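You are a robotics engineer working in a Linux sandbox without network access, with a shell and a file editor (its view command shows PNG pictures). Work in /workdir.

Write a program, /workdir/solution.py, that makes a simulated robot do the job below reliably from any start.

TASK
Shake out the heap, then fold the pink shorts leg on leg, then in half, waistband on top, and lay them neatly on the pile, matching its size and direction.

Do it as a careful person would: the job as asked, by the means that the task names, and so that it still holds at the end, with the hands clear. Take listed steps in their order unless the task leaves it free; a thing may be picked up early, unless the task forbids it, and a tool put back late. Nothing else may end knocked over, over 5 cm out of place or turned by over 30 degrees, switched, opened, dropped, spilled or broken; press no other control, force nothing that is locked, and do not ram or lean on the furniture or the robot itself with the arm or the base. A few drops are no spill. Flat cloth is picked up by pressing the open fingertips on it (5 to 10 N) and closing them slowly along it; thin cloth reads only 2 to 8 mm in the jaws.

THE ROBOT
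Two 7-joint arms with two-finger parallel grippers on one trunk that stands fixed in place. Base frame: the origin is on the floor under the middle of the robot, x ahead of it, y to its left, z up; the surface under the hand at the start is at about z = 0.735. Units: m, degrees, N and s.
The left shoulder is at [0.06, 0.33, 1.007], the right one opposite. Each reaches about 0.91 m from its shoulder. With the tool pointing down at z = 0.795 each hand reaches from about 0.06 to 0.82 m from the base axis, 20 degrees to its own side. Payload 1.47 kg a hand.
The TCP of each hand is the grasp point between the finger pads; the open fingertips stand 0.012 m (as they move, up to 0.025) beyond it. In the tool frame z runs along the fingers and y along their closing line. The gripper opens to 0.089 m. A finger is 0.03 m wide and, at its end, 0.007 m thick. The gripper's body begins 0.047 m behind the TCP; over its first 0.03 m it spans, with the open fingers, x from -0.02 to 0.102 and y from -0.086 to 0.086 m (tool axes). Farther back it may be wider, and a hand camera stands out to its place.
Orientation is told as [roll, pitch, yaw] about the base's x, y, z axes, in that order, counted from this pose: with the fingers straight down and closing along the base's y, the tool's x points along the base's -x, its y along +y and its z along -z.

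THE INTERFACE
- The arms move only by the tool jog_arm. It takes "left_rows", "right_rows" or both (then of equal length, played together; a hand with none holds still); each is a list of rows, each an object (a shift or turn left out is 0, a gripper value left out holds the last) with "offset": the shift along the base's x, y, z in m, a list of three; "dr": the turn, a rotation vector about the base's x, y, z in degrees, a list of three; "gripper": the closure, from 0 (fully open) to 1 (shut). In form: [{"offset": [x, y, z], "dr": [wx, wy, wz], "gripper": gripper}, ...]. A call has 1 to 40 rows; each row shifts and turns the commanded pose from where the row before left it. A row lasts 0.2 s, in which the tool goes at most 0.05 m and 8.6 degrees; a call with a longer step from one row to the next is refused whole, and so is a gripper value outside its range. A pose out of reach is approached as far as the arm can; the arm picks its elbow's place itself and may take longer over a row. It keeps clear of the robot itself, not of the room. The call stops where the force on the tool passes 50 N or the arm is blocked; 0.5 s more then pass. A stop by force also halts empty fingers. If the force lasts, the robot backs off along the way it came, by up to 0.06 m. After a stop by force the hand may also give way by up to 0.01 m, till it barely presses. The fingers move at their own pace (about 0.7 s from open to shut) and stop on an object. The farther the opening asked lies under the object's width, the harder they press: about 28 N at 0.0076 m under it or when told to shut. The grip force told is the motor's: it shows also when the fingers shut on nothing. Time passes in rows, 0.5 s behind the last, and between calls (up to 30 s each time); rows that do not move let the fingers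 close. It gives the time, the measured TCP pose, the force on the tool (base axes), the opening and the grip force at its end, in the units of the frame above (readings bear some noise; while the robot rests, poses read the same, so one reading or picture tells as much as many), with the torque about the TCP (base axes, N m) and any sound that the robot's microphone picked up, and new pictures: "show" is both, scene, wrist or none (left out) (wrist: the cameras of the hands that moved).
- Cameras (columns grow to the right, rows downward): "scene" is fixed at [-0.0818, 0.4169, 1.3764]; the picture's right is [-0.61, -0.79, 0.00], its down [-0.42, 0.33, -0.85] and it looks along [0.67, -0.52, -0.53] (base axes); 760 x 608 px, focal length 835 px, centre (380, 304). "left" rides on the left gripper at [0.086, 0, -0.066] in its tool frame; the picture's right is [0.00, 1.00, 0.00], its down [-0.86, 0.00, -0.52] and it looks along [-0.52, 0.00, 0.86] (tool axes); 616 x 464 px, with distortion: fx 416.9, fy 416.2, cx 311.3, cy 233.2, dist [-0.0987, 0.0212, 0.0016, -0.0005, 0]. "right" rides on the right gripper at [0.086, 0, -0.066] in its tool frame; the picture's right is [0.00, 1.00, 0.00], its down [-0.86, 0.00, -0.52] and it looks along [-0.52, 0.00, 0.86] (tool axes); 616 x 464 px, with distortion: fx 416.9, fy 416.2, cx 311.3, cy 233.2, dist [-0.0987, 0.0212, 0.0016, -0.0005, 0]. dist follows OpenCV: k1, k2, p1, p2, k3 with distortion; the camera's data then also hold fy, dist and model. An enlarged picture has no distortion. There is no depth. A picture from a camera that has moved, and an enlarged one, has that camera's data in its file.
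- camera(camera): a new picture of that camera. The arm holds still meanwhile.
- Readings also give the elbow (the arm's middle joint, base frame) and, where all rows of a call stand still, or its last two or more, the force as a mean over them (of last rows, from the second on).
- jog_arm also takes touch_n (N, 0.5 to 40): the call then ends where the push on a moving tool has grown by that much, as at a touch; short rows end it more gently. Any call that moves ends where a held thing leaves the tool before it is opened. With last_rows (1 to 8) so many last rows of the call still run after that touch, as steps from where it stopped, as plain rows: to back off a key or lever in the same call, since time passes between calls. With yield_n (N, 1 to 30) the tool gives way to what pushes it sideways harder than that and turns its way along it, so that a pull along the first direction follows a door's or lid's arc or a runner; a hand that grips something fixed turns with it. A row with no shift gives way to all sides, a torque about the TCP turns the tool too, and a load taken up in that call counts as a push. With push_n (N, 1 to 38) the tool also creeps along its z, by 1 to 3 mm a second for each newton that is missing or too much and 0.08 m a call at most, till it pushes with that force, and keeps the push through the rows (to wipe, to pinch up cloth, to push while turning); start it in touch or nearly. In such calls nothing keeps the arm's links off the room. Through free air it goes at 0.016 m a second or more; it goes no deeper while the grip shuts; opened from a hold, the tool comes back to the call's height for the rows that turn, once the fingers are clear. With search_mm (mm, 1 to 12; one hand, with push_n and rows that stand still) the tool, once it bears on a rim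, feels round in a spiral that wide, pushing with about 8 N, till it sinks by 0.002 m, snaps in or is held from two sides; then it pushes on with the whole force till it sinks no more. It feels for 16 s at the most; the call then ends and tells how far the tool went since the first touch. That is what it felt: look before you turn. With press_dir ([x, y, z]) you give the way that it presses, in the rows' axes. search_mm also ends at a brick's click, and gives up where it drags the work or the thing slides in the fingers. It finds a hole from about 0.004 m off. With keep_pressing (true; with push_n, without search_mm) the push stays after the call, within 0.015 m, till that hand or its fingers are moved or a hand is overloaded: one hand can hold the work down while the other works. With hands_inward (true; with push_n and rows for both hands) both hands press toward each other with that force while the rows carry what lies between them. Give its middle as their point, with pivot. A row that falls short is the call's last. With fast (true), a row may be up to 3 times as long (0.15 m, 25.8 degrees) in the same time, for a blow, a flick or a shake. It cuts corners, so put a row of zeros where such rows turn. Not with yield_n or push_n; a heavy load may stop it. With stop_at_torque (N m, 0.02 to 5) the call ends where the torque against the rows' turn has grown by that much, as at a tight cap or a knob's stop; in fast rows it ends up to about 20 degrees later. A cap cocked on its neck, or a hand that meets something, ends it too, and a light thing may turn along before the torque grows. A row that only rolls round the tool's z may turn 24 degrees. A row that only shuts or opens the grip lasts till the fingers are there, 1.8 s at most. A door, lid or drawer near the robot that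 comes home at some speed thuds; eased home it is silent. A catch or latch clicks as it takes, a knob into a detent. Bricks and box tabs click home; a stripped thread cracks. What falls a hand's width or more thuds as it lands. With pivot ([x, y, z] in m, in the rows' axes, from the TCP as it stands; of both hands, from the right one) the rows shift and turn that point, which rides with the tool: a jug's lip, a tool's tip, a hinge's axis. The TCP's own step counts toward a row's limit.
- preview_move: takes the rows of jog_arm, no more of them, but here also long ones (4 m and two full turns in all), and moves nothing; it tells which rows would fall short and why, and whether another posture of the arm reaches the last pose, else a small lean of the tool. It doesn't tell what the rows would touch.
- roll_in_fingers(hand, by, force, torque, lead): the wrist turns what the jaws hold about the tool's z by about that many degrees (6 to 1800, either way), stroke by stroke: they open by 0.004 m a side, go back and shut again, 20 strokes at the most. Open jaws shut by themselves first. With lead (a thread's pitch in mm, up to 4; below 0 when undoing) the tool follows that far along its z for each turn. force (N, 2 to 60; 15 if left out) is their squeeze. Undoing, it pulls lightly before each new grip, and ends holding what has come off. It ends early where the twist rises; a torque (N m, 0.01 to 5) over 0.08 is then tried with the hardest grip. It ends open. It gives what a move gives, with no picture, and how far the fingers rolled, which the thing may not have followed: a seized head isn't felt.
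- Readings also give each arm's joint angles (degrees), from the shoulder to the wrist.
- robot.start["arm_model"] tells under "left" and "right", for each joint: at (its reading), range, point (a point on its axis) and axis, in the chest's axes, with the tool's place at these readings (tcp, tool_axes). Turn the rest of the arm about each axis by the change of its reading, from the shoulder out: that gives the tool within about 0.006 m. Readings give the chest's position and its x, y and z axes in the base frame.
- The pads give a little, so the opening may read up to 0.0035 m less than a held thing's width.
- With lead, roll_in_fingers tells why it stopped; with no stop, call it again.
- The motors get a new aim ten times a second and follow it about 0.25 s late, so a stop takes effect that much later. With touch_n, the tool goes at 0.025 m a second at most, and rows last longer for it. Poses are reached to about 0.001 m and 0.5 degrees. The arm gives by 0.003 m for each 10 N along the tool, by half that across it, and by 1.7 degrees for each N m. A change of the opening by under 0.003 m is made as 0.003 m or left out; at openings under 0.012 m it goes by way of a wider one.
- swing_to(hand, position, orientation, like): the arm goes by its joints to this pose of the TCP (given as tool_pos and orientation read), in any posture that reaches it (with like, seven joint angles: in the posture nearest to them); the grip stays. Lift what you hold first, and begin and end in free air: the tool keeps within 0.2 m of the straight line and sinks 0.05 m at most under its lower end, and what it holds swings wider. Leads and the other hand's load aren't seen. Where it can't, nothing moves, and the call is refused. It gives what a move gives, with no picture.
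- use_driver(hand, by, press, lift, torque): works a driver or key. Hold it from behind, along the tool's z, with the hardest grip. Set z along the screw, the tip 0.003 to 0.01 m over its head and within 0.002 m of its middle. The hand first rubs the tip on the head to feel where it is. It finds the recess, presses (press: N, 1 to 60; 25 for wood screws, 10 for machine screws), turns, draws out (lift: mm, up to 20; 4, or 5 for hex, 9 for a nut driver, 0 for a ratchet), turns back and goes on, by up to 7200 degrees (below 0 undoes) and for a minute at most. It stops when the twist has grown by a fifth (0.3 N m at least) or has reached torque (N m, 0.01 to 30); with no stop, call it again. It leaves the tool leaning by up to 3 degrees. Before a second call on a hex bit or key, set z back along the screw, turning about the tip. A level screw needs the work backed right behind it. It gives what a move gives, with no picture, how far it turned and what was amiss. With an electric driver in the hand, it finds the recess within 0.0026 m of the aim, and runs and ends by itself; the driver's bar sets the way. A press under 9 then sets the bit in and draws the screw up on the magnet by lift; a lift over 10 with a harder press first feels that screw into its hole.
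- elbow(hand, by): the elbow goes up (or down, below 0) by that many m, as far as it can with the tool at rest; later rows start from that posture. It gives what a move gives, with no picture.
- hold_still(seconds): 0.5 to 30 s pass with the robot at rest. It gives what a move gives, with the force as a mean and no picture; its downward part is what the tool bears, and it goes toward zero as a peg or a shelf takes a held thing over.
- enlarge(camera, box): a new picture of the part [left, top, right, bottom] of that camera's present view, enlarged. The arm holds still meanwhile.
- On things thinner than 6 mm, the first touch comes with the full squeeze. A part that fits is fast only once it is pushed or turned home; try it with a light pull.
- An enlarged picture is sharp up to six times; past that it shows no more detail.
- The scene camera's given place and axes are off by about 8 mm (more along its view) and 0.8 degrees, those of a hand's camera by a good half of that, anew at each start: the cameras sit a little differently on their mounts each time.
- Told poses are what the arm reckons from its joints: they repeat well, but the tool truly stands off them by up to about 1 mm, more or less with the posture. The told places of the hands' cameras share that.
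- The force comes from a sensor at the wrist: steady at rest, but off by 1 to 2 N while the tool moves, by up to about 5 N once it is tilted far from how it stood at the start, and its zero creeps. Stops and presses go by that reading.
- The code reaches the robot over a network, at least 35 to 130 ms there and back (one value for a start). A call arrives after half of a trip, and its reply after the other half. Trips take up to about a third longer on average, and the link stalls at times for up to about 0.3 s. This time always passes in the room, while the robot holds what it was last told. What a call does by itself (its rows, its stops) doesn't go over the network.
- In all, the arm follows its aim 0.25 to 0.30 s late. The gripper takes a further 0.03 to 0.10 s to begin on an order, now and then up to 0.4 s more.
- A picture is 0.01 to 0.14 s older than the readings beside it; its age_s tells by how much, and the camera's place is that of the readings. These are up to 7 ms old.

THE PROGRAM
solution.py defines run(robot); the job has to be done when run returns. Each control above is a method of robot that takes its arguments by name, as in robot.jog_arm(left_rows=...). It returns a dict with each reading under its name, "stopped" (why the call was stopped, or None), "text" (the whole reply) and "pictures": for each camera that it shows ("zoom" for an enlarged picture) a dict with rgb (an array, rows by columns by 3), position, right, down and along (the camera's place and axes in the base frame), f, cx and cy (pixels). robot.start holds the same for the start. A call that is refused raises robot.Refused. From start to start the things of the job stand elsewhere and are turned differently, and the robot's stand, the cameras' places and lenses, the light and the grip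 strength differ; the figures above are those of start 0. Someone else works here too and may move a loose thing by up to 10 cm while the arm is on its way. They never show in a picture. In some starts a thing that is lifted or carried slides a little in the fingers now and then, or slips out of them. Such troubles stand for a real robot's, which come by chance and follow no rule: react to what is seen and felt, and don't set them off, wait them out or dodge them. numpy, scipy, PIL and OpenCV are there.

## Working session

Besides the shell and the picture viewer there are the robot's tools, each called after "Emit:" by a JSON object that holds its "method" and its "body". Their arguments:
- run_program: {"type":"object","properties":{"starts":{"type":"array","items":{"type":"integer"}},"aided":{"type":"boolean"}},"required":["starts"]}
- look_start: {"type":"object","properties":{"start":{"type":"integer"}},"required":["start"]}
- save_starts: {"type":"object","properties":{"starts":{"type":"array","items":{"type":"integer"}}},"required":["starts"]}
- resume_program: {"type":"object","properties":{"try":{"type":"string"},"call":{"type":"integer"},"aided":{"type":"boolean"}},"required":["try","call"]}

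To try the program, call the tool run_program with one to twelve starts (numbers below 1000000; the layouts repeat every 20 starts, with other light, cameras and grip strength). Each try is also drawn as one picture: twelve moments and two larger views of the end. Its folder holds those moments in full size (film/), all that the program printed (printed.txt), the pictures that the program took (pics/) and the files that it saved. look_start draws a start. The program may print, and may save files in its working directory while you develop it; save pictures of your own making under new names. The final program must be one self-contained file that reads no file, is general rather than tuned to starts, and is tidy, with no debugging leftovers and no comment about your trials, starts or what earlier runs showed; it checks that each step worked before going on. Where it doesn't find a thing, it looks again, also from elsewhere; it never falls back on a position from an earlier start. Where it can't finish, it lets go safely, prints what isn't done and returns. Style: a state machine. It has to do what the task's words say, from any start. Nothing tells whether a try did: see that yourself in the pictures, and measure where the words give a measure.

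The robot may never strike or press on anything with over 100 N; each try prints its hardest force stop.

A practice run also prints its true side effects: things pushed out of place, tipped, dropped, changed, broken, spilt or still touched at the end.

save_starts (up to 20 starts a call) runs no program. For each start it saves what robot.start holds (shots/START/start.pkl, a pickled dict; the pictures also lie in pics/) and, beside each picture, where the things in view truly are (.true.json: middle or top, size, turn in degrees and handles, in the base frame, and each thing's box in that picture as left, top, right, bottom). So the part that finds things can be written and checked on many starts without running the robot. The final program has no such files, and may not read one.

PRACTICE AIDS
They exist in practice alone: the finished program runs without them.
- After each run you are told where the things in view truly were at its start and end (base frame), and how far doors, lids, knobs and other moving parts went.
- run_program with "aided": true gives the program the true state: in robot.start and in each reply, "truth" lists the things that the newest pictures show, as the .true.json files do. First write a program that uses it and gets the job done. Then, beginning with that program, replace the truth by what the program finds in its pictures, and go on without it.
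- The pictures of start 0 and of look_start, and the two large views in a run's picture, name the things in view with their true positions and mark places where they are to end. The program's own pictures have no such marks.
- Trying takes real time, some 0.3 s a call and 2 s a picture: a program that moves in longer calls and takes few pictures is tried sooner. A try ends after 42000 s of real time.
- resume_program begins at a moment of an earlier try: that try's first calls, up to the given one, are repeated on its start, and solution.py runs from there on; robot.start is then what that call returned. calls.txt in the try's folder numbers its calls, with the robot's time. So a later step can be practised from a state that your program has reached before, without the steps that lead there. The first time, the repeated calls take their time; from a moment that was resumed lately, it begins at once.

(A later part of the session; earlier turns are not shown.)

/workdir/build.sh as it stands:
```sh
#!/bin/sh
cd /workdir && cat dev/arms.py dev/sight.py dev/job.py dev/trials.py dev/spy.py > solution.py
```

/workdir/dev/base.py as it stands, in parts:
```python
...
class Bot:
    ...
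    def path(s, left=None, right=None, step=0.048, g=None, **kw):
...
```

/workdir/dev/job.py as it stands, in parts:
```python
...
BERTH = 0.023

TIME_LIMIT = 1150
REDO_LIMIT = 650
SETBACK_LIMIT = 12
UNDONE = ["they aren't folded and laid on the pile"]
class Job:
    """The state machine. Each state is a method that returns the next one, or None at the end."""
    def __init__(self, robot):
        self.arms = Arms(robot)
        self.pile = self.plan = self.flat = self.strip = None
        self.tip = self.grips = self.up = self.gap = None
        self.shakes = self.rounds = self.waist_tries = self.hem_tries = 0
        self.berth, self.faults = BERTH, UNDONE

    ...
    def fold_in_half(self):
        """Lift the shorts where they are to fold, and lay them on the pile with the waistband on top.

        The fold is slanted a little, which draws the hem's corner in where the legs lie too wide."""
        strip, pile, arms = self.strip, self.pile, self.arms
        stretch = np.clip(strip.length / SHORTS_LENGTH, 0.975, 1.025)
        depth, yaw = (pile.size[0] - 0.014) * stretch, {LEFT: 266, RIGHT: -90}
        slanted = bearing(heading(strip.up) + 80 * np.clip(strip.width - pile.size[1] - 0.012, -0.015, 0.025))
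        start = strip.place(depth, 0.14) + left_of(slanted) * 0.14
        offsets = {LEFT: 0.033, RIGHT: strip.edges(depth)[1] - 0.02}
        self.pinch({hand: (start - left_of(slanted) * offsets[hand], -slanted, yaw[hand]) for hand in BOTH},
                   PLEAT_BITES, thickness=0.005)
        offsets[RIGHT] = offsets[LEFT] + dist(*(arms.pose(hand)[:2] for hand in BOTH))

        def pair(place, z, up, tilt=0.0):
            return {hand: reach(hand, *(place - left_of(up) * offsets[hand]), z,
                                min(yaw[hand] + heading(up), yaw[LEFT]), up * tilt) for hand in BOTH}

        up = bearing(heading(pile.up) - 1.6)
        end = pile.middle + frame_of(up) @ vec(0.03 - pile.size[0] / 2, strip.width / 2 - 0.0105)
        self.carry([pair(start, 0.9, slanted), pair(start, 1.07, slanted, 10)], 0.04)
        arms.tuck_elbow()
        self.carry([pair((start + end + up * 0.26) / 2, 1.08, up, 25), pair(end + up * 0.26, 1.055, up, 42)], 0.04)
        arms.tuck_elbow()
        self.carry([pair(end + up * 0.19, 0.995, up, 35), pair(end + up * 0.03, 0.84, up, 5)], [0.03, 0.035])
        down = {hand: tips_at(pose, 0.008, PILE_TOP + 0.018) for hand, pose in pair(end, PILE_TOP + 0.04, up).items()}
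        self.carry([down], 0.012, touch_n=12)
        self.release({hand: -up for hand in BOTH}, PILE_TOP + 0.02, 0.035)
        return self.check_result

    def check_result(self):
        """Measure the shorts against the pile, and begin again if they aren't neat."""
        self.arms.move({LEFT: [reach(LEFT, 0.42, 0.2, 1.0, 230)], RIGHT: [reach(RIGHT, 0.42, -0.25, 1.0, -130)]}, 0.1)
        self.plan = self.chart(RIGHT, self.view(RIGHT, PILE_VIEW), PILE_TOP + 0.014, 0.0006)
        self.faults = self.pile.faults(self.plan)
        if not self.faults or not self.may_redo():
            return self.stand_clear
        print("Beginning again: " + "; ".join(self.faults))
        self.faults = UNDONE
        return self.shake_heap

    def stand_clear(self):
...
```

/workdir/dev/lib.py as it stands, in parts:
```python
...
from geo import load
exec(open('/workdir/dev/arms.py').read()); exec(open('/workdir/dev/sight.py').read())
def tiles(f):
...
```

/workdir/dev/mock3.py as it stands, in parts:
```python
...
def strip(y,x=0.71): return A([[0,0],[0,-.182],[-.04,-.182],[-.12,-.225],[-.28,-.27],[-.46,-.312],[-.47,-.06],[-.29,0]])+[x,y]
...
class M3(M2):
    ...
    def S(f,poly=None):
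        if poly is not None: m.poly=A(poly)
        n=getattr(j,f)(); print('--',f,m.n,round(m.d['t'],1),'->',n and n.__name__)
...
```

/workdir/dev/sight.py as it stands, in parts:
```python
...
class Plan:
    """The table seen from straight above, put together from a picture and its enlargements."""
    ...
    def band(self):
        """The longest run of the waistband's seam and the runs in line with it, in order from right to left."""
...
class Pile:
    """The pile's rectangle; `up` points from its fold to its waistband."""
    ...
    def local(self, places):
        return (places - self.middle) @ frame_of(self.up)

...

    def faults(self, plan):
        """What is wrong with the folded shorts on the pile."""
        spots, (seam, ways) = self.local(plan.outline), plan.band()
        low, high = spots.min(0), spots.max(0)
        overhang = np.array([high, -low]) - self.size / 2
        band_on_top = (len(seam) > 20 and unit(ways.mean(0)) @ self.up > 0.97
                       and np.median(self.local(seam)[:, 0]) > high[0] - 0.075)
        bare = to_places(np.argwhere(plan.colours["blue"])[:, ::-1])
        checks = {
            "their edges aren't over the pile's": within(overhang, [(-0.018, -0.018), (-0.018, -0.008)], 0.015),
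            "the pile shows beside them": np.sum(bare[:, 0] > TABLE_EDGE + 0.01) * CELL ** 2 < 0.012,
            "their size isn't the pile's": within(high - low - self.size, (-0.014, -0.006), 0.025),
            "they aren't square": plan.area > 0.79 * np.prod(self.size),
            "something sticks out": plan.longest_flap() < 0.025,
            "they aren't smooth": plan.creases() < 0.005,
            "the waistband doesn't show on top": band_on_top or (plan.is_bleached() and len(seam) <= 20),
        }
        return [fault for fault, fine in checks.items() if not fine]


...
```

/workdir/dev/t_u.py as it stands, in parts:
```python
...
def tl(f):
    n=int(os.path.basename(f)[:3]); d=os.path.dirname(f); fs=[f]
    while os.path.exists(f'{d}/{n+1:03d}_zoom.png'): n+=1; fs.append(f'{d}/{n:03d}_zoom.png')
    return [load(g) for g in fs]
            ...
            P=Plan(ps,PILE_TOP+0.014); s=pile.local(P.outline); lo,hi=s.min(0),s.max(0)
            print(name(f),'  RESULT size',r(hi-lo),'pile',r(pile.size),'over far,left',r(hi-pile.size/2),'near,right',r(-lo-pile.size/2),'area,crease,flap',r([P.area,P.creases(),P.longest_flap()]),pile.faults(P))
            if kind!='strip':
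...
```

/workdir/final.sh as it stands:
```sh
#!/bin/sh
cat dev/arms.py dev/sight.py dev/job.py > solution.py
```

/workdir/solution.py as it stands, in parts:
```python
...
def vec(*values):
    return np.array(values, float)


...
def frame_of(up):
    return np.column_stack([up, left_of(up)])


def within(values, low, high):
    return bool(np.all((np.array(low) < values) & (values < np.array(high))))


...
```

View /tmp/a.jpg

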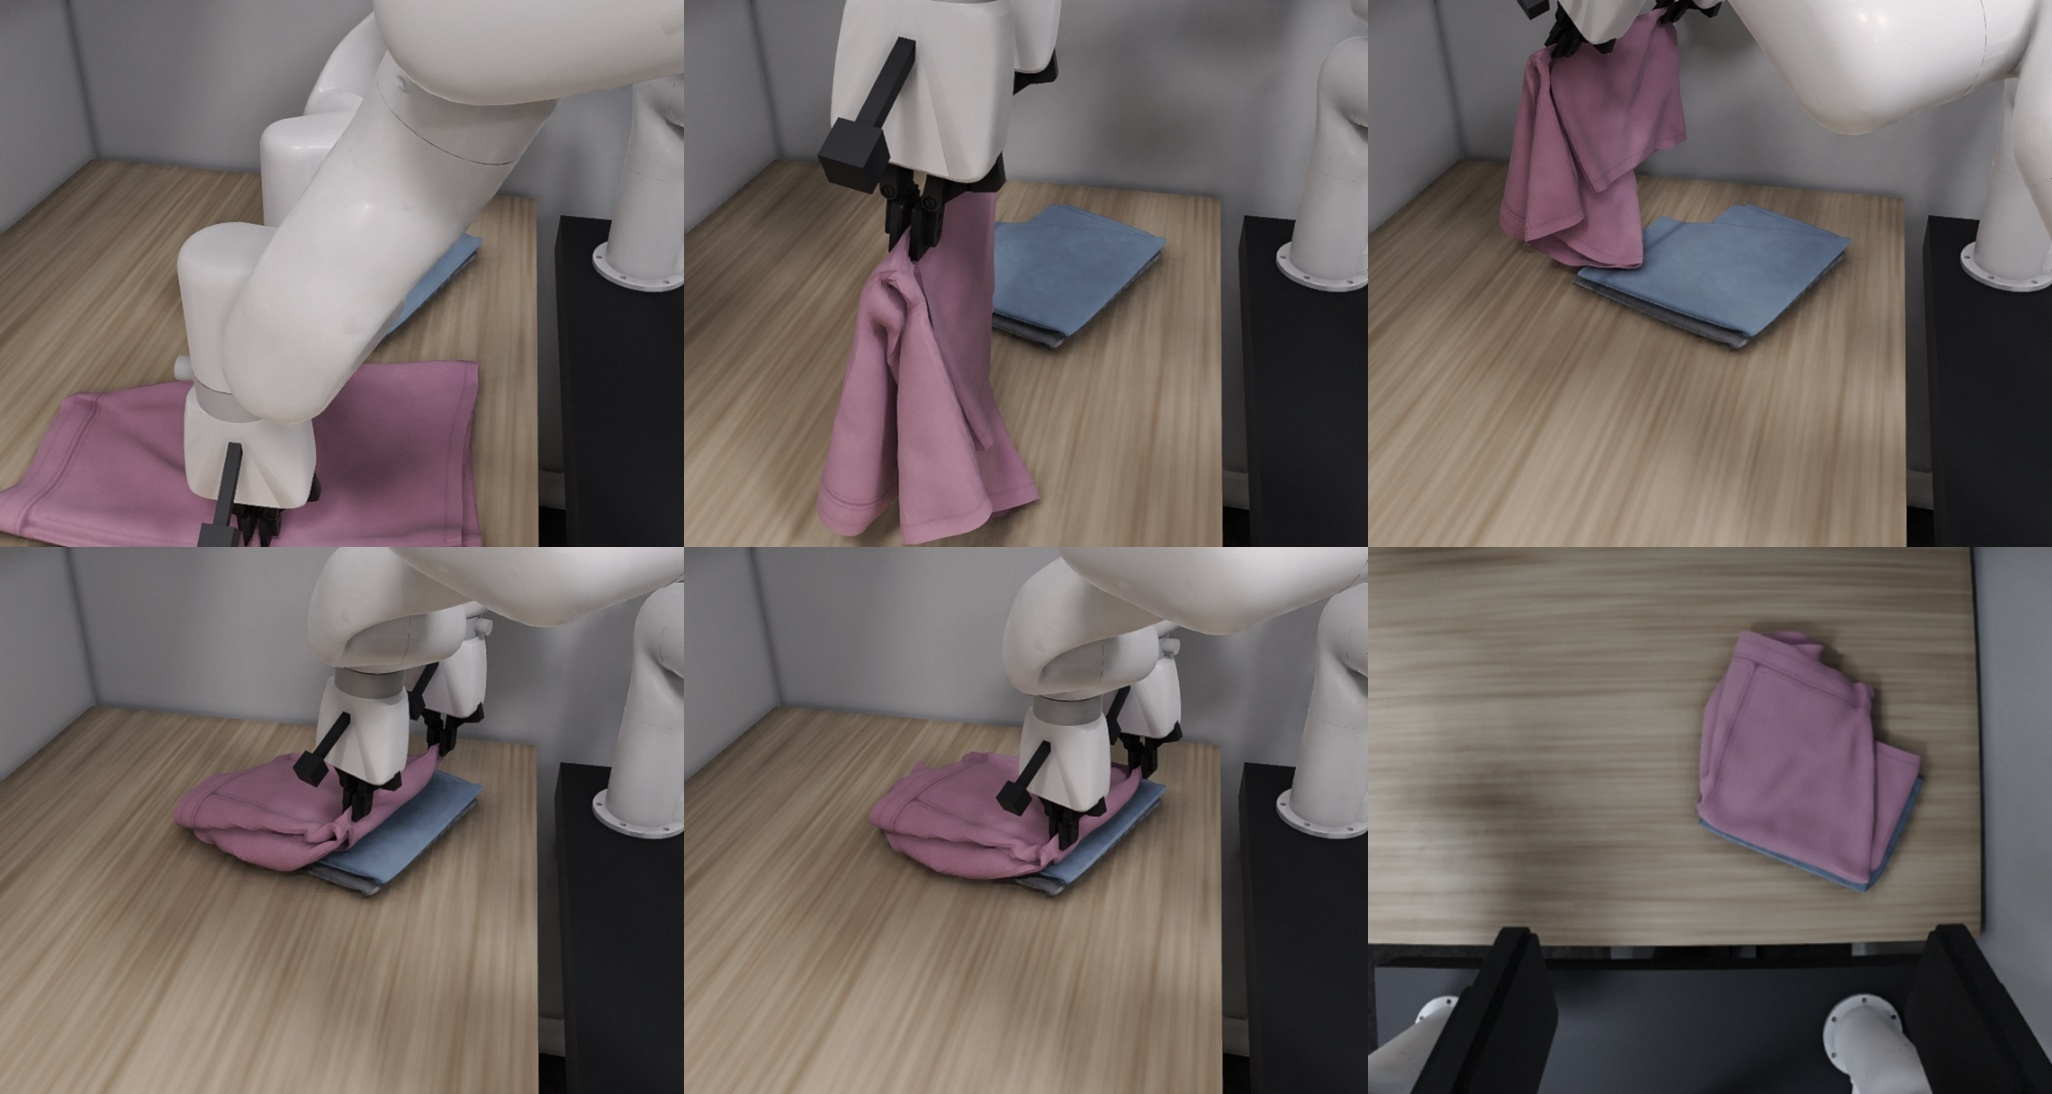

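```bash
cd /workdir; python3 - <<'E'
p='/workdir/dev/job.py'; s=open(p).read()
def rep(a,b):
    global s
    assert s.count(a)==1,a
    s=s.replace(a,b)
rep("TIME_LIMIT = 1150\nREDO_LIMIT = 650\n","TIME_LIMIT = 1400\nREDO_LIMIT = 900\nSTRICT_LIMIT = 550\n")
rep("self.berth, self.faults = BERTH, UNDONE","self.berth, self.aim, self.faults = BERTH, vec(0, 0), UNDONE")
rep("frame_of(up) @ vec(0.03 - pile.size[0] / 2, strip.width / 2 - 0.0105)","frame_of(up) @ (vec(0.031 - pile.size[0] / 2, strip.width / 2 - 0.011) + self.aim)")
rep('''        """Measure the shorts against the pile, and begin again if they aren't neat."""''',
    '''        """Measure the shorts against the pile. If they aren't neat, begin again and allow for a small miss."""''')
rep("        self.faults = self.pile.faults(self.plan)\n","        self.faults = self.pile.faults(self.plan, 0.015 if self.arms.readings[\"t\"] < STRICT_LIMIT else 0.02)\n")
rep('''        self.faults = UNDONE
        return self.shake_heap
''','''        self.faults, miss = UNDONE, np.mean(self.pile.box(self.plan), axis=0)
        if within(miss, -0.02, 0.02):
            self.aim -= 0.6 * miss
        return self.shake_heap
''')
open(p,'w').write(s)
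p='/workdir/dev/sight.py'; s=open(p).read()
rep('''    def faults(self, plan):
        """What is wrong with the folded shorts on the pile."""
        spots, (seam, ways) = self.local(plan.outline), plan.band()
        low, high = spots.min(0), spots.max(0)
''','''    def box(self, plan):
        """Two opposite corners of the rectangle round the folded shorts, in the pile's frame."""
        spots = self.local(plan.outline)
        return spots.min(0), spots.max(0)

    def faults(self, plan, leeway):
        """What is wrong with the folded shorts, which may overhang the pile by `leeway`."""
        (low, high), (seam, ways) = self.box(plan), plan.band()
''')
rep("(-0.018, -0.008)], 0.015)","(-0.018, -0.008)], leeway)")
open(p,'w').write(s)
E
sed -i 's/pile.faults(P)/pile.faults(P,0.015)/g' dev/t_u.py; grep -n "faults" dev/mock3.py dev/spy*.py 2>/dev/null | head; ./build.sh; python3 dev/mock3.py 12 2>&1 | tail -7; ./final.sh; awk 'length>120' solution.py | wc -l; diff old/final_024.py solution.py
python3 - <<'E'
import sys; sys.path.insert(0,'/workdir/dev'); sys.path.insert(0,'/workdir')
import solution as S, numpy as np, types
from t_u import tl
d='/workdir/runs/024_start324/pics/'
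job=S.Job.__new__(S.Job); job.pile=S.Pile(tl(d+'140_right.png')[0]); job.aim=S.vec(0,0)
ps=tl(d+'306_right.png')
job.view=lambda *a:None; job.chart=lambda *a:S.Plan(ps,S.PILE_TOP+0.014)
for t in (200,600,950):
    job.arms=types.SimpleNamespace(move=lambda *a,**k:None,readings={'t':t}); job.aim=S.vec(0,0)
    print(t,job.check_result().__name__,job.aim.round(4),job.faults)
E
```

```text
-- check_strip 97 175.8 -> fold_in_half
101 move arms 0.191 q4 58 128 [ 0.6  -0.18  1.06] [ 0.62 -0.39  1.05]
-- fold_in_half 105 193.0 -> check_result
Beginning again: the waistband doesn't show on top
-- check_result 109 195.8 -> shake_heap
-- stand_clear 110 197.1 -> None
-- shake_heap 119 218.6 -> take_tip
0
486,489c486,493
<     def faults(self, plan):
<         """What is wrong with the folded shorts on the pile."""
<         spots, (seam, ways) = self.local(plan.outline), plan.band()
<         low, high = spots.min(0), spots.max(0)
---
>     def box(self, plan):
>         """Two opposite corners of the rectangle round the folded shorts, in the pile's frame."""
>         spots = self.local(plan.outline)
>         return spots.min(0), spots.max(0)
> 
>     def faults(self, plan, leeway):
>         """What is wrong with the folded shorts, which may overhang the pile by `leeway`."""
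>         (low, high), (seam, ways) = self.box(plan), plan.band()
495c499
<             "their edges aren't over the pile's": within(overhang, [(-0.018, -0.018), (-0.018, -0.008)], 0.015),
---
>             "their edges aren't over the pile's": within(overhang, [(-0.018, -0.018), (-0.018, -0.008)], leeway),
562,563c566,568
< TIME_LIMIT = 1150
< REDO_LIMIT = 650
---
> TIME_LIMIT = 1400
> REDO_LIMIT = 900
> STRICT_LIMIT = 550
576c581
<         self.berth, self.faults = BERTH, UNDONE
---
>         self.berth, self.aim, self.faults = BERTH, vec(0, 0), UNDONE
957c962
<         end = pile.middle + frame_of(up) @ vec(0.03 - pile.size[0] / 2, strip.width / 2 - 0.0105)
---
>         end = pile.middle + frame_of(up) @ (vec(0.031 - pile.size[0] / 2, strip.width / 2 - 0.011) + self.aim)
969c974
<         """Measure the shorts against the pile, and begin again if they aren't neat."""
---
>         """Measure the shorts against the pile. If they aren't neat, begin again and allow for a small miss."""
972c977
<         self.faults = self.pile.faults(self.plan)
---
>         self.faults = self.pile.faults(self.plan, 0.015 if self.arms.readings["t"] < STRICT_LIMIT else 0.02)
976c981,983
<         self.faults = UNDONE
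---
>         self.faults, miss = UNDONE, np.mean(self.pile.box(self.plan), axis=0)
>         if within(miss, -0.02, 0.02):
>             self.aim -= 0.6 * miss
Beginning again: their edges aren't over the pile's
200 shake_heap [0.0018 0.0071] ["they aren't folded and laid on the pile"]
600 stand_clear [0. 0.] []
950 stand_clear [0. 0.] []
```

```bash
cd /workdir; cp solution.py old/final_026.py; cp dev/job.py old/job_026.py; cp dev/sight.py old/sight_026.py
```

```text
(no output)
```

Emit:
{"method": "run_program", "body": {"starts": [336,337,338,339,340,341,342,343,344,345,346,347]}}

```text
start 336: the program ran to its end; ended at 199 s after 142 calls; force stops 0; side effects: none; picture: runs/026_start336/film.png
truly, at the start (base frame, m): pink pyjama shorts middle [0.509, 0.087, 0.769], its own corners (two of the hem, then the upper outer ends) [[0.465, 0.066, 0.736], [0.577, 0.055, 0.736], [0.587, 0.049, 0.761], [0.47, 0.049, 0.757]], the middle of its top edge [0.592, 0.088, 0.779], 18% lying open; folded shorts middle [0.477, -0.311, 0.759], turned -89.0 degrees; folded shorts middle [0.469, -0.313, 0.743], turned -92.0 degrees
truly, at the end (base frame, m): pink pyjama shorts middle [0.465, -0.286, 0.778], its own corners (two of the hem, then the upper outer ends) [[0.521, -0.448, 0.768], [0.547, -0.45, 0.772], [0.617, -0.328, 0.769], [0.616, -0.336, 0.79]], the middle of its top edge [0.615, -0.169, 0.794], 31% lying open
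unwind
find_pile
look
shake_heap
take_tip
take_tail
look
take_waist
look
spread_legs
hand_over
fold_legs
check_strip
fold_in_half
check_result
stand_clear
The shorts are on the pile.

start 337: the program ran to its end; ended at 191 s after 142 calls; force stops 0; side effects: none; picture: runs/026_start337/film.png
truly, at the start (base frame, m): pink pyjama shorts middle [0.509, 0.087, 0.769], its own corners (two of the hem, then the upper outer ends) [[0.465, 0.066, 0.736], [0.577, 0.055, 0.736], [0.587, 0.05, 0.761], [0.47, 0.049, 0.757]], the middle of its top edge [0.592, 0.088, 0.779], 18% lying open; folded shorts middle [0.462, -0.277, 0.759], turned -89.0 degrees; folded shorts middle [0.454, -0.279, 0.743], turned -91.0 degrees
truly, at the end (base frame, m): pink pyjama shorts middle [0.446, -0.257, 0.777], its own corners (two of the hem, then the upper outer ends) [[0.491, -0.423, 0.768], [0.513, -0.423, 0.78], [0.608, -0.289, 0.773], [0.594, -0.293, 0.795]], the middle of its top edge [0.599, -0.132, 0.789], 32% lying open
unwind
find_pile
look
shake_heap
take_tip
take_tail
look
take_waist
look
spread_legs
hand_over
fold_legs
check_strip
fold_in_half
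check_result
stand_clear
The shorts are on the pile.

start 338: the program ran to its end; ended at 232 s after 167 calls; force stops 0; side effects: none; picture: runs/026_start338/film.png
truly, at the start (base frame, m): pink pyjama shorts middle [0.527, 0.113, 0.769], its own corners (two of the hem, then the upper outer ends) [[0.571, 0.134, 0.736], [0.458, 0.145, 0.736], [0.449, 0.151, 0.761], [0.566, 0.152, 0.757]], the middle of its top edge [0.443, 0.113, 0.779], 18% lying open; folded shorts middle [0.43, -0.296, 0.759], turned -83.0 degrees; folded shorts middle [0.424, -0.294, 0.743], turned -86.0 degrees
truly, at the end (base frame, m): pink pyjama shorts middle [0.414, -0.269, 0.777], its own corners (two of the hem, then the upper outer ends) [[0.496, -0.438, 0.776], [0.448, -0.435, 0.779], [0.579, -0.295, 0.785], [0.575, -0.284, 0.77]], the middle of its top edge [0.548, -0.124, 0.781], 31% lying open
unwind
find_pile
look
shake_heap
take_tip
take_tail
look
take_hems
look
take_waist
look
spread_legs
hand_over
fold_legs
check_strip
fold_in_half
check_result
stand_clear
The shorts are on the pile.

start 339: the program ran to its end; ended at 222 s after 166 calls; force stops 0; side effects: none; picture: runs/026_start339/film.png
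truly, at the start (base frame, m): pink pyjama shorts middle [0.509, 0.087, 0.769], its own corners (two of the hem, then the upper outer ends) [[0.465, 0.066, 0.736], [0.577, 0.055, 0.736], [0.587, 0.05, 0.761], [0.47, 0.049, 0.757]], the middle of its top edge [0.592, 0.088, 0.779], 18% lying open; folded shorts middle [0.461, -0.228, 0.759], turned -79.0 degrees; folded shorts middle [0.455, -0.223, 0.743], turned -81.0 degrees
truly, at the end (base frame, m): pink pyjama shorts middle [0.435, -0.207, 0.778], its own corners (two of the hem, then the upper outer ends) [[0.532, -0.378, 0.769], [0.557, -0.349, 0.777], [0.557, -0.21, 0.79], [0.587, -0.217, 0.795]], the middle of its top edge [0.548, -0.051, 0.796], 31% lying open
unwind
find_pile
look
shake_heap
take_tip
take_tail
look
take_hems
look
take_waist
look
spread_legs
hand_over
fold_legs
check_strip
fold_in_half
check_result
stand_clear
The shorts are on the pile.

start 340: the program ran to its end; ended at 1066 s after 773 calls; force stops 0; side effects: none; picture: runs/026_start340/film.png
truly, at the start (base frame, m): pink pyjama shorts middle [0.497, 0.094, 0.768], its own corners (two of the hem, then the upper outer ends) [[0.487, 0.048, 0.736], [0.616, 0.057, 0.736], [0.615, 0.162, 0.74], [0.467, 0.187, 0.737]], the middle of its top edge [0.573, 0.114, 0.736], 18% lying open; folded shorts middle [0.432, -0.254, 0.759], turned -88.0 degrees; folded shorts middle [0.424, -0.255, 0.743], turned -91.0 degrees
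truly, at the end (base frame, m): pink pyjama shorts middle [0.418, -0.242, 0.779], its own corners (two of the hem, then the upper outer ends) [[0.5, -0.42, 0.772], [0.513, -0.4, 0.776], [0.543, -0.257, 0.785], [0.556, -0.266, 0.802]], the middle of its top edge [0.541, -0.102, 0.793], 30% lying open
unwind
find_pile
look
shake_heap
take_tip
take_tail
look
take_waist
look
spread_legs
hand_over
fold_legs
check_strip
Beginning again: their width isn't the pile's; they aren't smooth
shake_heap
take_tip
take_tail
look
take_hems
look
take_waist
look
spread_legs
hand_over
fold_legs
check_strip
Beginning again: they aren't smooth
shake_heap
take_tip
take_tail
look
take_waist
look
spread_legs
hand_over
fold_legs
check_strip
Beginning again: they aren't smooth
shake_heap
take_tip
take_tail
look
take_waist
look
spread_legs
hand_over
fold_legs
Setback in fold_legs: the hem's corner doesn't lie between the legs
look
take_waist
look
spread_legs
hand_over
fold_legs
Setback in fold_legs: the hem's corner doesn't lie between the legs
look
take_waist
look
shake_heap
take_tip
take_tail
look
take_waist
look
spread_legs
hand_over
fold_legs
check_strip
Beginning again: leg doesn't lie on leg; their width isn't the pile's; they aren't smooth
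shake_heap
take_tip
take_tail
look
take_waist
look
spread_legs
hand_over
fold_legs
check_strip
fold_in_half
check_result
stand_clear
The shorts are on the pile.

start 341: the program ran to its end; ended at 533 s after 375 calls; force stops 0; side effects: none; picture: runs/026_start341/film.png
truly, at the start (base frame, m): pink pyjama shorts middle [0.509, 0.087, 0.769], its own corners (two of the hem, then the upper outer ends) [[0.465, 0.066, 0.736], [0.577, 0.055, 0.736], [0.587, 0.05, 0.761], [0.47, 0.049, 0.757]], the middle of its top edge [0.592, 0.088, 0.779], 18% lying open; folded shorts middle [0.455, -0.206, 0.759], turned -77.0 degrees; folded shorts middle [0.45, -0.201, 0.743], turned -80.0 degrees
truly, at the end (base frame, m): pink pyjama shorts middle [0.442, -0.18, 0.778], its own corners (two of the hem, then the upper outer ends) [[0.552, -0.335, 0.766], [0.568, -0.324, 0.78], [0.572, -0.187, 0.784], [0.584, -0.21, 0.792]], the middle of its top edge [0.557, -0.038, 0.781], 31% lying open
unwind
find_pile
look
shake_heap
take_tip
take_tail
look
take_hems
look
take_waist
look
spread_legs
hand_over
fold_legs
Setback in fold_legs: the hem's corner doesn't lie between the legs
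look
take_waist
look
take_waist
look
spread_legs
hand_over
fold_legs
check_strip
fold_in_half
check_result
Beginning again: their edges aren't over the pile's
shake_heap
take_tip
take_tail
look
take_waist
look
spread_legs
hand_over
fold_legs
check_strip
fold_in_half
check_result
stand_clear
The shorts are on the pile.

start 342: the program ran to its end; ended at 200 s after 144 calls; force stops 0; side effects: none; picture: runs/026_start342/film.png
truly, at the start (base frame, m): pink pyjama shorts middle [0.509, 0.087, 0.769], its own corners (two of the hem, then the upper outer ends) [[0.465, 0.066, 0.736], [0.577, 0.055, 0.736], [0.587, 0.05, 0.761], [0.47, 0.049, 0.757]], the middle of its top edge [0.592, 0.088, 0.779], 18% lying open; folded shorts middle [0.492, -0.277, 0.759], turned -104.0 degrees; folded shorts middle [0.492, -0.266, 0.743], turned -107.0 degrees
truly, at the end (base frame, m): pink pyjama shorts middle [0.476, -0.245, 0.779], its own corners (two of the hem, then the upper outer ends) [[0.499, -0.422, 0.768], [0.515, -0.433, 0.787], [0.611, -0.314, 0.78], [0.602, -0.308, 0.785]], the middle of its top edge [0.646, -0.143, 0.79], 30% lying open
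unwind
find_pile
look
shake_heap
take_tip
take_tail
look
take_waist
look
spread_legs
hand_over
fold_legs
check_strip
fold_in_half
check_result
stand_clear
The shorts are on the pile.

start 343: the program ran to its end; ended at 403 s after 305 calls; force stops 0; side effects: none; picture: runs/026_start343/film.png
truly, at the start (base frame, m): pink pyjama shorts middle [0.509, 0.087, 0.769], its own corners (two of the hem, then the upper outer ends) [[0.465, 0.066, 0.736], [0.577, 0.055, 0.736], [0.587, 0.05, 0.761], [0.47, 0.049, 0.757]], the middle of its top edge [0.592, 0.088, 0.779], 18% lying open; folded shorts middle [0.485, -0.289, 0.759], turned -95.0 degrees; folded shorts middle [0.477, -0.283, 0.743], turned -97.0 degrees
truly, at the end (base frame, m): pink pyjama shorts middle [0.482, -0.266, 0.777], its own corners (two of the hem, then the upper outer ends) [[0.56, -0.439, 0.777], [0.53, -0.436, 0.77], [0.616, -0.332, 0.795], [0.614, -0.308, 0.777]], the middle of its top edge [0.63, -0.162, 0.787], 30% lying open
unwind
find_pile
look
shake_heap
take_tip
take_tail
look
take_waist
look
spread_legs
hand_over
fold_legs
check_strip
Beginning again: they aren't smooth
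shake_heap
take_tip
take_tail
take_tip
take_tail
look
take_tip
take_tail
look
take_waist
look
spread_legs
hand_over
fold_legs
check_strip
fold_in_half
check_result
stand_clear
The shorts are on the pile.

start 344: the program ran to its end; ended at 204 s after 142 calls; force stops 0; side effects: none; picture: runs/026_start344/film.png
truly, at the start (base frame, m): pink pyjama shorts middle [0.509, 0.087, 0.769], its own corners (two of the hem, then the upper outer ends) [[0.465, 0.066, 0.736], [0.577, 0.055, 0.736], [0.587, 0.05, 0.761], [0.47, 0.049, 0.757]], the middle of its top edge [0.592, 0.088, 0.779], 18% lying open; folded shorts middle [0.426, -0.263, 0.759], turned -95.0 degrees; folded shorts middle [0.419, -0.257, 0.743], turned -98.0 degrees
truly, at the end (base frame, m): pink pyjama shorts middle [0.412, -0.232, 0.778], its own corners (two of the hem, then the upper outer ends) [[0.442, -0.41, 0.769], [0.479, -0.412, 0.775], [0.537, -0.285, 0.78], [0.557, -0.297, 0.782]], the middle of its top edge [0.572, -0.121, 0.791], 31% lying open
unwind
find_pile
look
shake_heap
take_tip
take_tail
look
take_waist
look
spread_legs
hand_over
fold_legs
check_strip
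fold_in_half
check_result
stand_clear
The shorts are on the pile.

start 345: the program ran to its end; ended at 181 s after 145 calls; force stops 0; side effects: none; picture: runs/026_start345/film.png
truly, at the start (base frame, m): pink pyjama shorts middle [0.509, 0.087, 0.769], its own corners (two of the hem, then the upper outer ends) [[0.465, 0.066, 0.736], [0.577, 0.055, 0.736], [0.587, 0.049, 0.761], [0.47, 0.049, 0.757]], the middle of its top edge [0.592, 0.088, 0.779], 18% lying open; folded shorts middle [0.48, -0.252, 0.759], turned -79.0 degrees; folded shorts middle [0.475, -0.247, 0.743], turned -81.0 degrees
truly, at the end (base frame, m): pink pyjama shorts middle [0.456, -0.233, 0.778], its own corners (two of the hem, then the upper outer ends) [[0.518, -0.392, 0.768], [0.547, -0.382, 0.794], [0.62, -0.24, 0.779], [0.611, -0.254, 0.786]], the middle of its top edge [0.583, -0.081, 0.791], 31% lying open
unwind
find_pile
look
shake_heap
take_tip
take_tail
look
take_waist
look
spread_legs
hand_over
fold_legs
check_strip
fold_in_half
check_result
stand_clear
The shorts are on the pile.

start 346: the program ran to its end; ended at 195 s after 142 calls; force stops 0; side effects: none; picture: runs/026_start346/film.png
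truly, at the start (base frame, m): pink pyjama shorts middle [0.509, 0.087, 0.769], its own corners (two of the hem, then the upper outer ends) [[0.465, 0.066, 0.736], [0.577, 0.055, 0.736], [0.587, 0.049, 0.761], [0.47, 0.049, 0.757]], the middle of its top edge [0.592, 0.088, 0.779], 18% lying open; folded shorts middle [0.41, -0.232, 0.759], turned -85.0 degrees; folded shorts middle [0.403, -0.231, 0.743], turned -87.0 degrees
truly, at the end (base frame, m): pink pyjama shorts middle [0.405, -0.237, 0.777], its own corners (two of the hem, then the upper outer ends) [[0.486, -0.387, 0.78], [0.515, -0.38, 0.781], [0.56, -0.253, 0.776], [0.559, -0.248, 0.794]], the middle of its top edge [0.525, -0.082, 0.79], 31% lying open
unwind
find_pile
look
shake_heap
take_tip
take_tail
look
take_waist
look
spread_legs
hand_over
fold_legs
check_strip
fold_in_half
check_result
stand_clear
The shorts are on the pile.

start 347: the program ran to its end; ended at 414 s after 299 calls; force stops 0; side effects: none; picture: runs/026_start347/film.png
truly, at the start (base frame, m): pink pyjama shorts middle [0.527, 0.113, 0.769], its own corners (two of the hem, then the upper outer ends) [[0.571, 0.134, 0.736], [0.458, 0.145, 0.736], [0.449, 0.151, 0.761], [0.566, 0.152, 0.757]], the middle of its top edge [0.443, 0.113, 0.779], 18% lying open; folded shorts middle [0.504, -0.226, 0.759], turned -89.0 degrees; folded shorts middle [0.496, -0.228, 0.743], turned -91.0 degrees
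truly, at the end (base frame, m): pink pyjama shorts middle [0.498, -0.203, 0.777], its own corners (two of the hem, then the upper outer ends) [[0.592, -0.366, 0.758], [0.552, -0.38, 0.774], [0.645, -0.238, 0.795], [0.645, -0.241, 0.778]], the middle of its top edge [0.635, -0.079, 0.789], 31% lying open
unwind
find_pile
look
shake_heap
take_tip
take_tail
look
take_hems
look
take_waist
look
spread_legs
hand_over
fold_legs
check_strip
fold_in_half
check_result
Beginning again: their edges aren't over the pile's; their size isn't the pile's
shake_heap
take_tip
take_tail
look
take_waist
look
spread_legs
hand_over
fold_legs
check_strip
fold_in_half
check_result
stand_clear
The shorts are on the pile.
```

```bash
cd /workdir; python3 dev/t_u.py result 5 runs/026_start*; cp /tmp/a.jpg /tmp/res.jpg; python3 dev/t_u.py strip 7 runs/026_start* >/dev/null; cp /tmp/a.jpg /tmp/strip.jpg; grep -c "left the tool\|slipped" runs/026_start*/printed.txt | tr '\n' ' '
```

```text
026:336 141 strip skew 2.2 len,w,dw [470, 317, 14] area,crease [117, 0] e [184, 20] []
026:336 164   RESULT size [286, 312] pile [272, 303] over far,left [9, 5] near,right [5, 4] area,crease,flap [75, 2, 8] []
026:337 142 strip skew -2.1 len,w,dw [468, 317, 15] area,crease [116, 0] e [183, 23] []
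026:337 165   RESULT size [289, 317] pile [271, 302] over far,left [9, 1] near,right [9, 13] area,crease,flap [76, 2, 10] []
026:338 169 strip skew 2.9 len,w,dw [462, 307, 5] area,crease [111, 0] e [185, 24] []
026:338 192   RESULT size [287, 311] pile [271, 302] over far,left [10, 7] near,right [7, 2] area,crease,flap [73, 2, 13] []
026:339 165 strip skew -0.4 len,w,dw [478, 323, 17] area,crease [116, 1] e [194, 20] []
026:339 188   RESULT size [281, 329] pile [275, 306] over far,left [0, 10] near,right [6, 13] area,crease,flap [76, 4, 12] []
026:340 136 strip skew 2.9 len,w,dw [469, 293, -9] area,crease [108, 4] e [183, 20] ["their width isn't the pile's", "they aren't smooth"]
026:340 278 strip skew 0.3 len,w,dw [464, 321, 18] area,crease [107, 4] e [179, 17] ["they aren't smooth"]
026:340 396 strip skew 4.2 len,w,dw [462, 307, 5] area,crease [105, 4] e [184, 15] ["they aren't smooth"]
026:340 695 strip skew 4.0 len,w,dw [464, 293, -9] area,crease [103, 3] e [178, 25] ["leg doesn't lie on leg", "their width isn't the pile's", "they aren't smooth"]
026:340 806 strip skew 1.8 len,w,dw [466, 311, 8] area,crease [110, 0] e [176, 23] []
026:340 826   RESULT size [268, 318] pile [271, 303] over far,left [-12, 7] near,right [9, 8] area,crease,flap [71, 3, 10] []
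026:341 258 strip skew 2.8 len,w,dw [468, 305, 3] area,crease [113, 0] e [185, 17] []
026:341 280   RESULT size [266, 318] pile [269, 302] over far,left [-7, 1] near,right [4, 15] area,crease,flap [71, 3, 11] ["their edges aren't over the pile's"]
026:341 394 strip skew 0.2 len,w,dw [463, 305, 3] area,crease [110, 1] e [178, 18] []
026:341 415   RESULT size [272, 314] pile [270, 302] over far,left [2, 6] near,right [-1, 6] area,crease,flap [73, 3, 16] []
026:342 140 strip skew 0.9 len,w,dw [471, 308, 4] area,crease [111, 0] e [183, 23] []
026:342 163   RESULT size [275, 324] pile [271, 304] over far,left [-5, 12] near,right [9, 8] area,crease,flap [72, 2, 10] []
026:343 137 strip skew -0.8 len,w,dw [472, 302, 0] area,crease [109, 5] e [183, 14] ["they aren't smooth"]
026:343 319 strip skew 1.6 len,w,dw [466, 305, 2] area,crease [113, 0] e [186, 23] []
026:343 340   RESULT size [266, 308] pile [271, 303] over far,left [3, 1] near,right [-8, 4] area,crease,flap [71, 2, 12] []
026:344 141 strip skew 0.2 len,w,dw [462, 318, 21] area,crease [111, 1] e [183, 24] []
026:344 164   RESULT size [273, 309] pile [267, 297] over far,left [0, 8] near,right [6, 5] area,crease,flap [71, 2, 11] []
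026:345 143 strip skew 1.1 len,w,dw [474, 326, 18] area,crease [113, 1] e [206, 33] []
026:345 166   RESULT size [292, 318] pile [276, 307] over far,left [5, 1] near,right [11, 10] area,crease,flap [75, 2, 10] []
026:346 141 strip skew 7.2 len,w,dw [467, 309, 8] area,crease [115, 0] e [184, 20] []
026:346 164   RESULT size [278, 309] pile [272, 301] over far,left [1, -2] near,right [5, 9] area,crease,flap [73, 2, 11] []
026:347 172 strip skew 4.5 len,w,dw [468, 314, 12] area,crease [114, 0] e [187, 29] []
026:347 195   RESULT size [285, 402] pile [271, 303] over far,left [21, 105] near,right [-7, -5] area,crease,flap [85, 2, 13] ["their edges aren't over the pile's", "their size isn't the pile's"]
026:347 313 strip skew 0.7 len,w,dw [464, 319, 16] area,crease [114, 0] e [189, 30] []
026:347 334   RESULT size [279, 314] pile [272, 303] over far,left [11, 1] near,right [-3, 10] area,crease,flap [74, 3, 13] []
runs/026_start336/printed.txt:0 runs/026_start337/printed.txt:0 runs/026_start338/printed.txt:0 runs/026_start339/printed.txt:0 runs/026_start340/printed.txt:0 runs/026_start341/printed.txt:0 runs/026_start342/printed.txt:0 runs/026_start343/printed.txt:0 runs/026_start344/printed.txt:0 runs/026_start345/printed.txt:0 runs/026_start346/printed.txt:0 runs/026_start347/printed.txt:0 
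```

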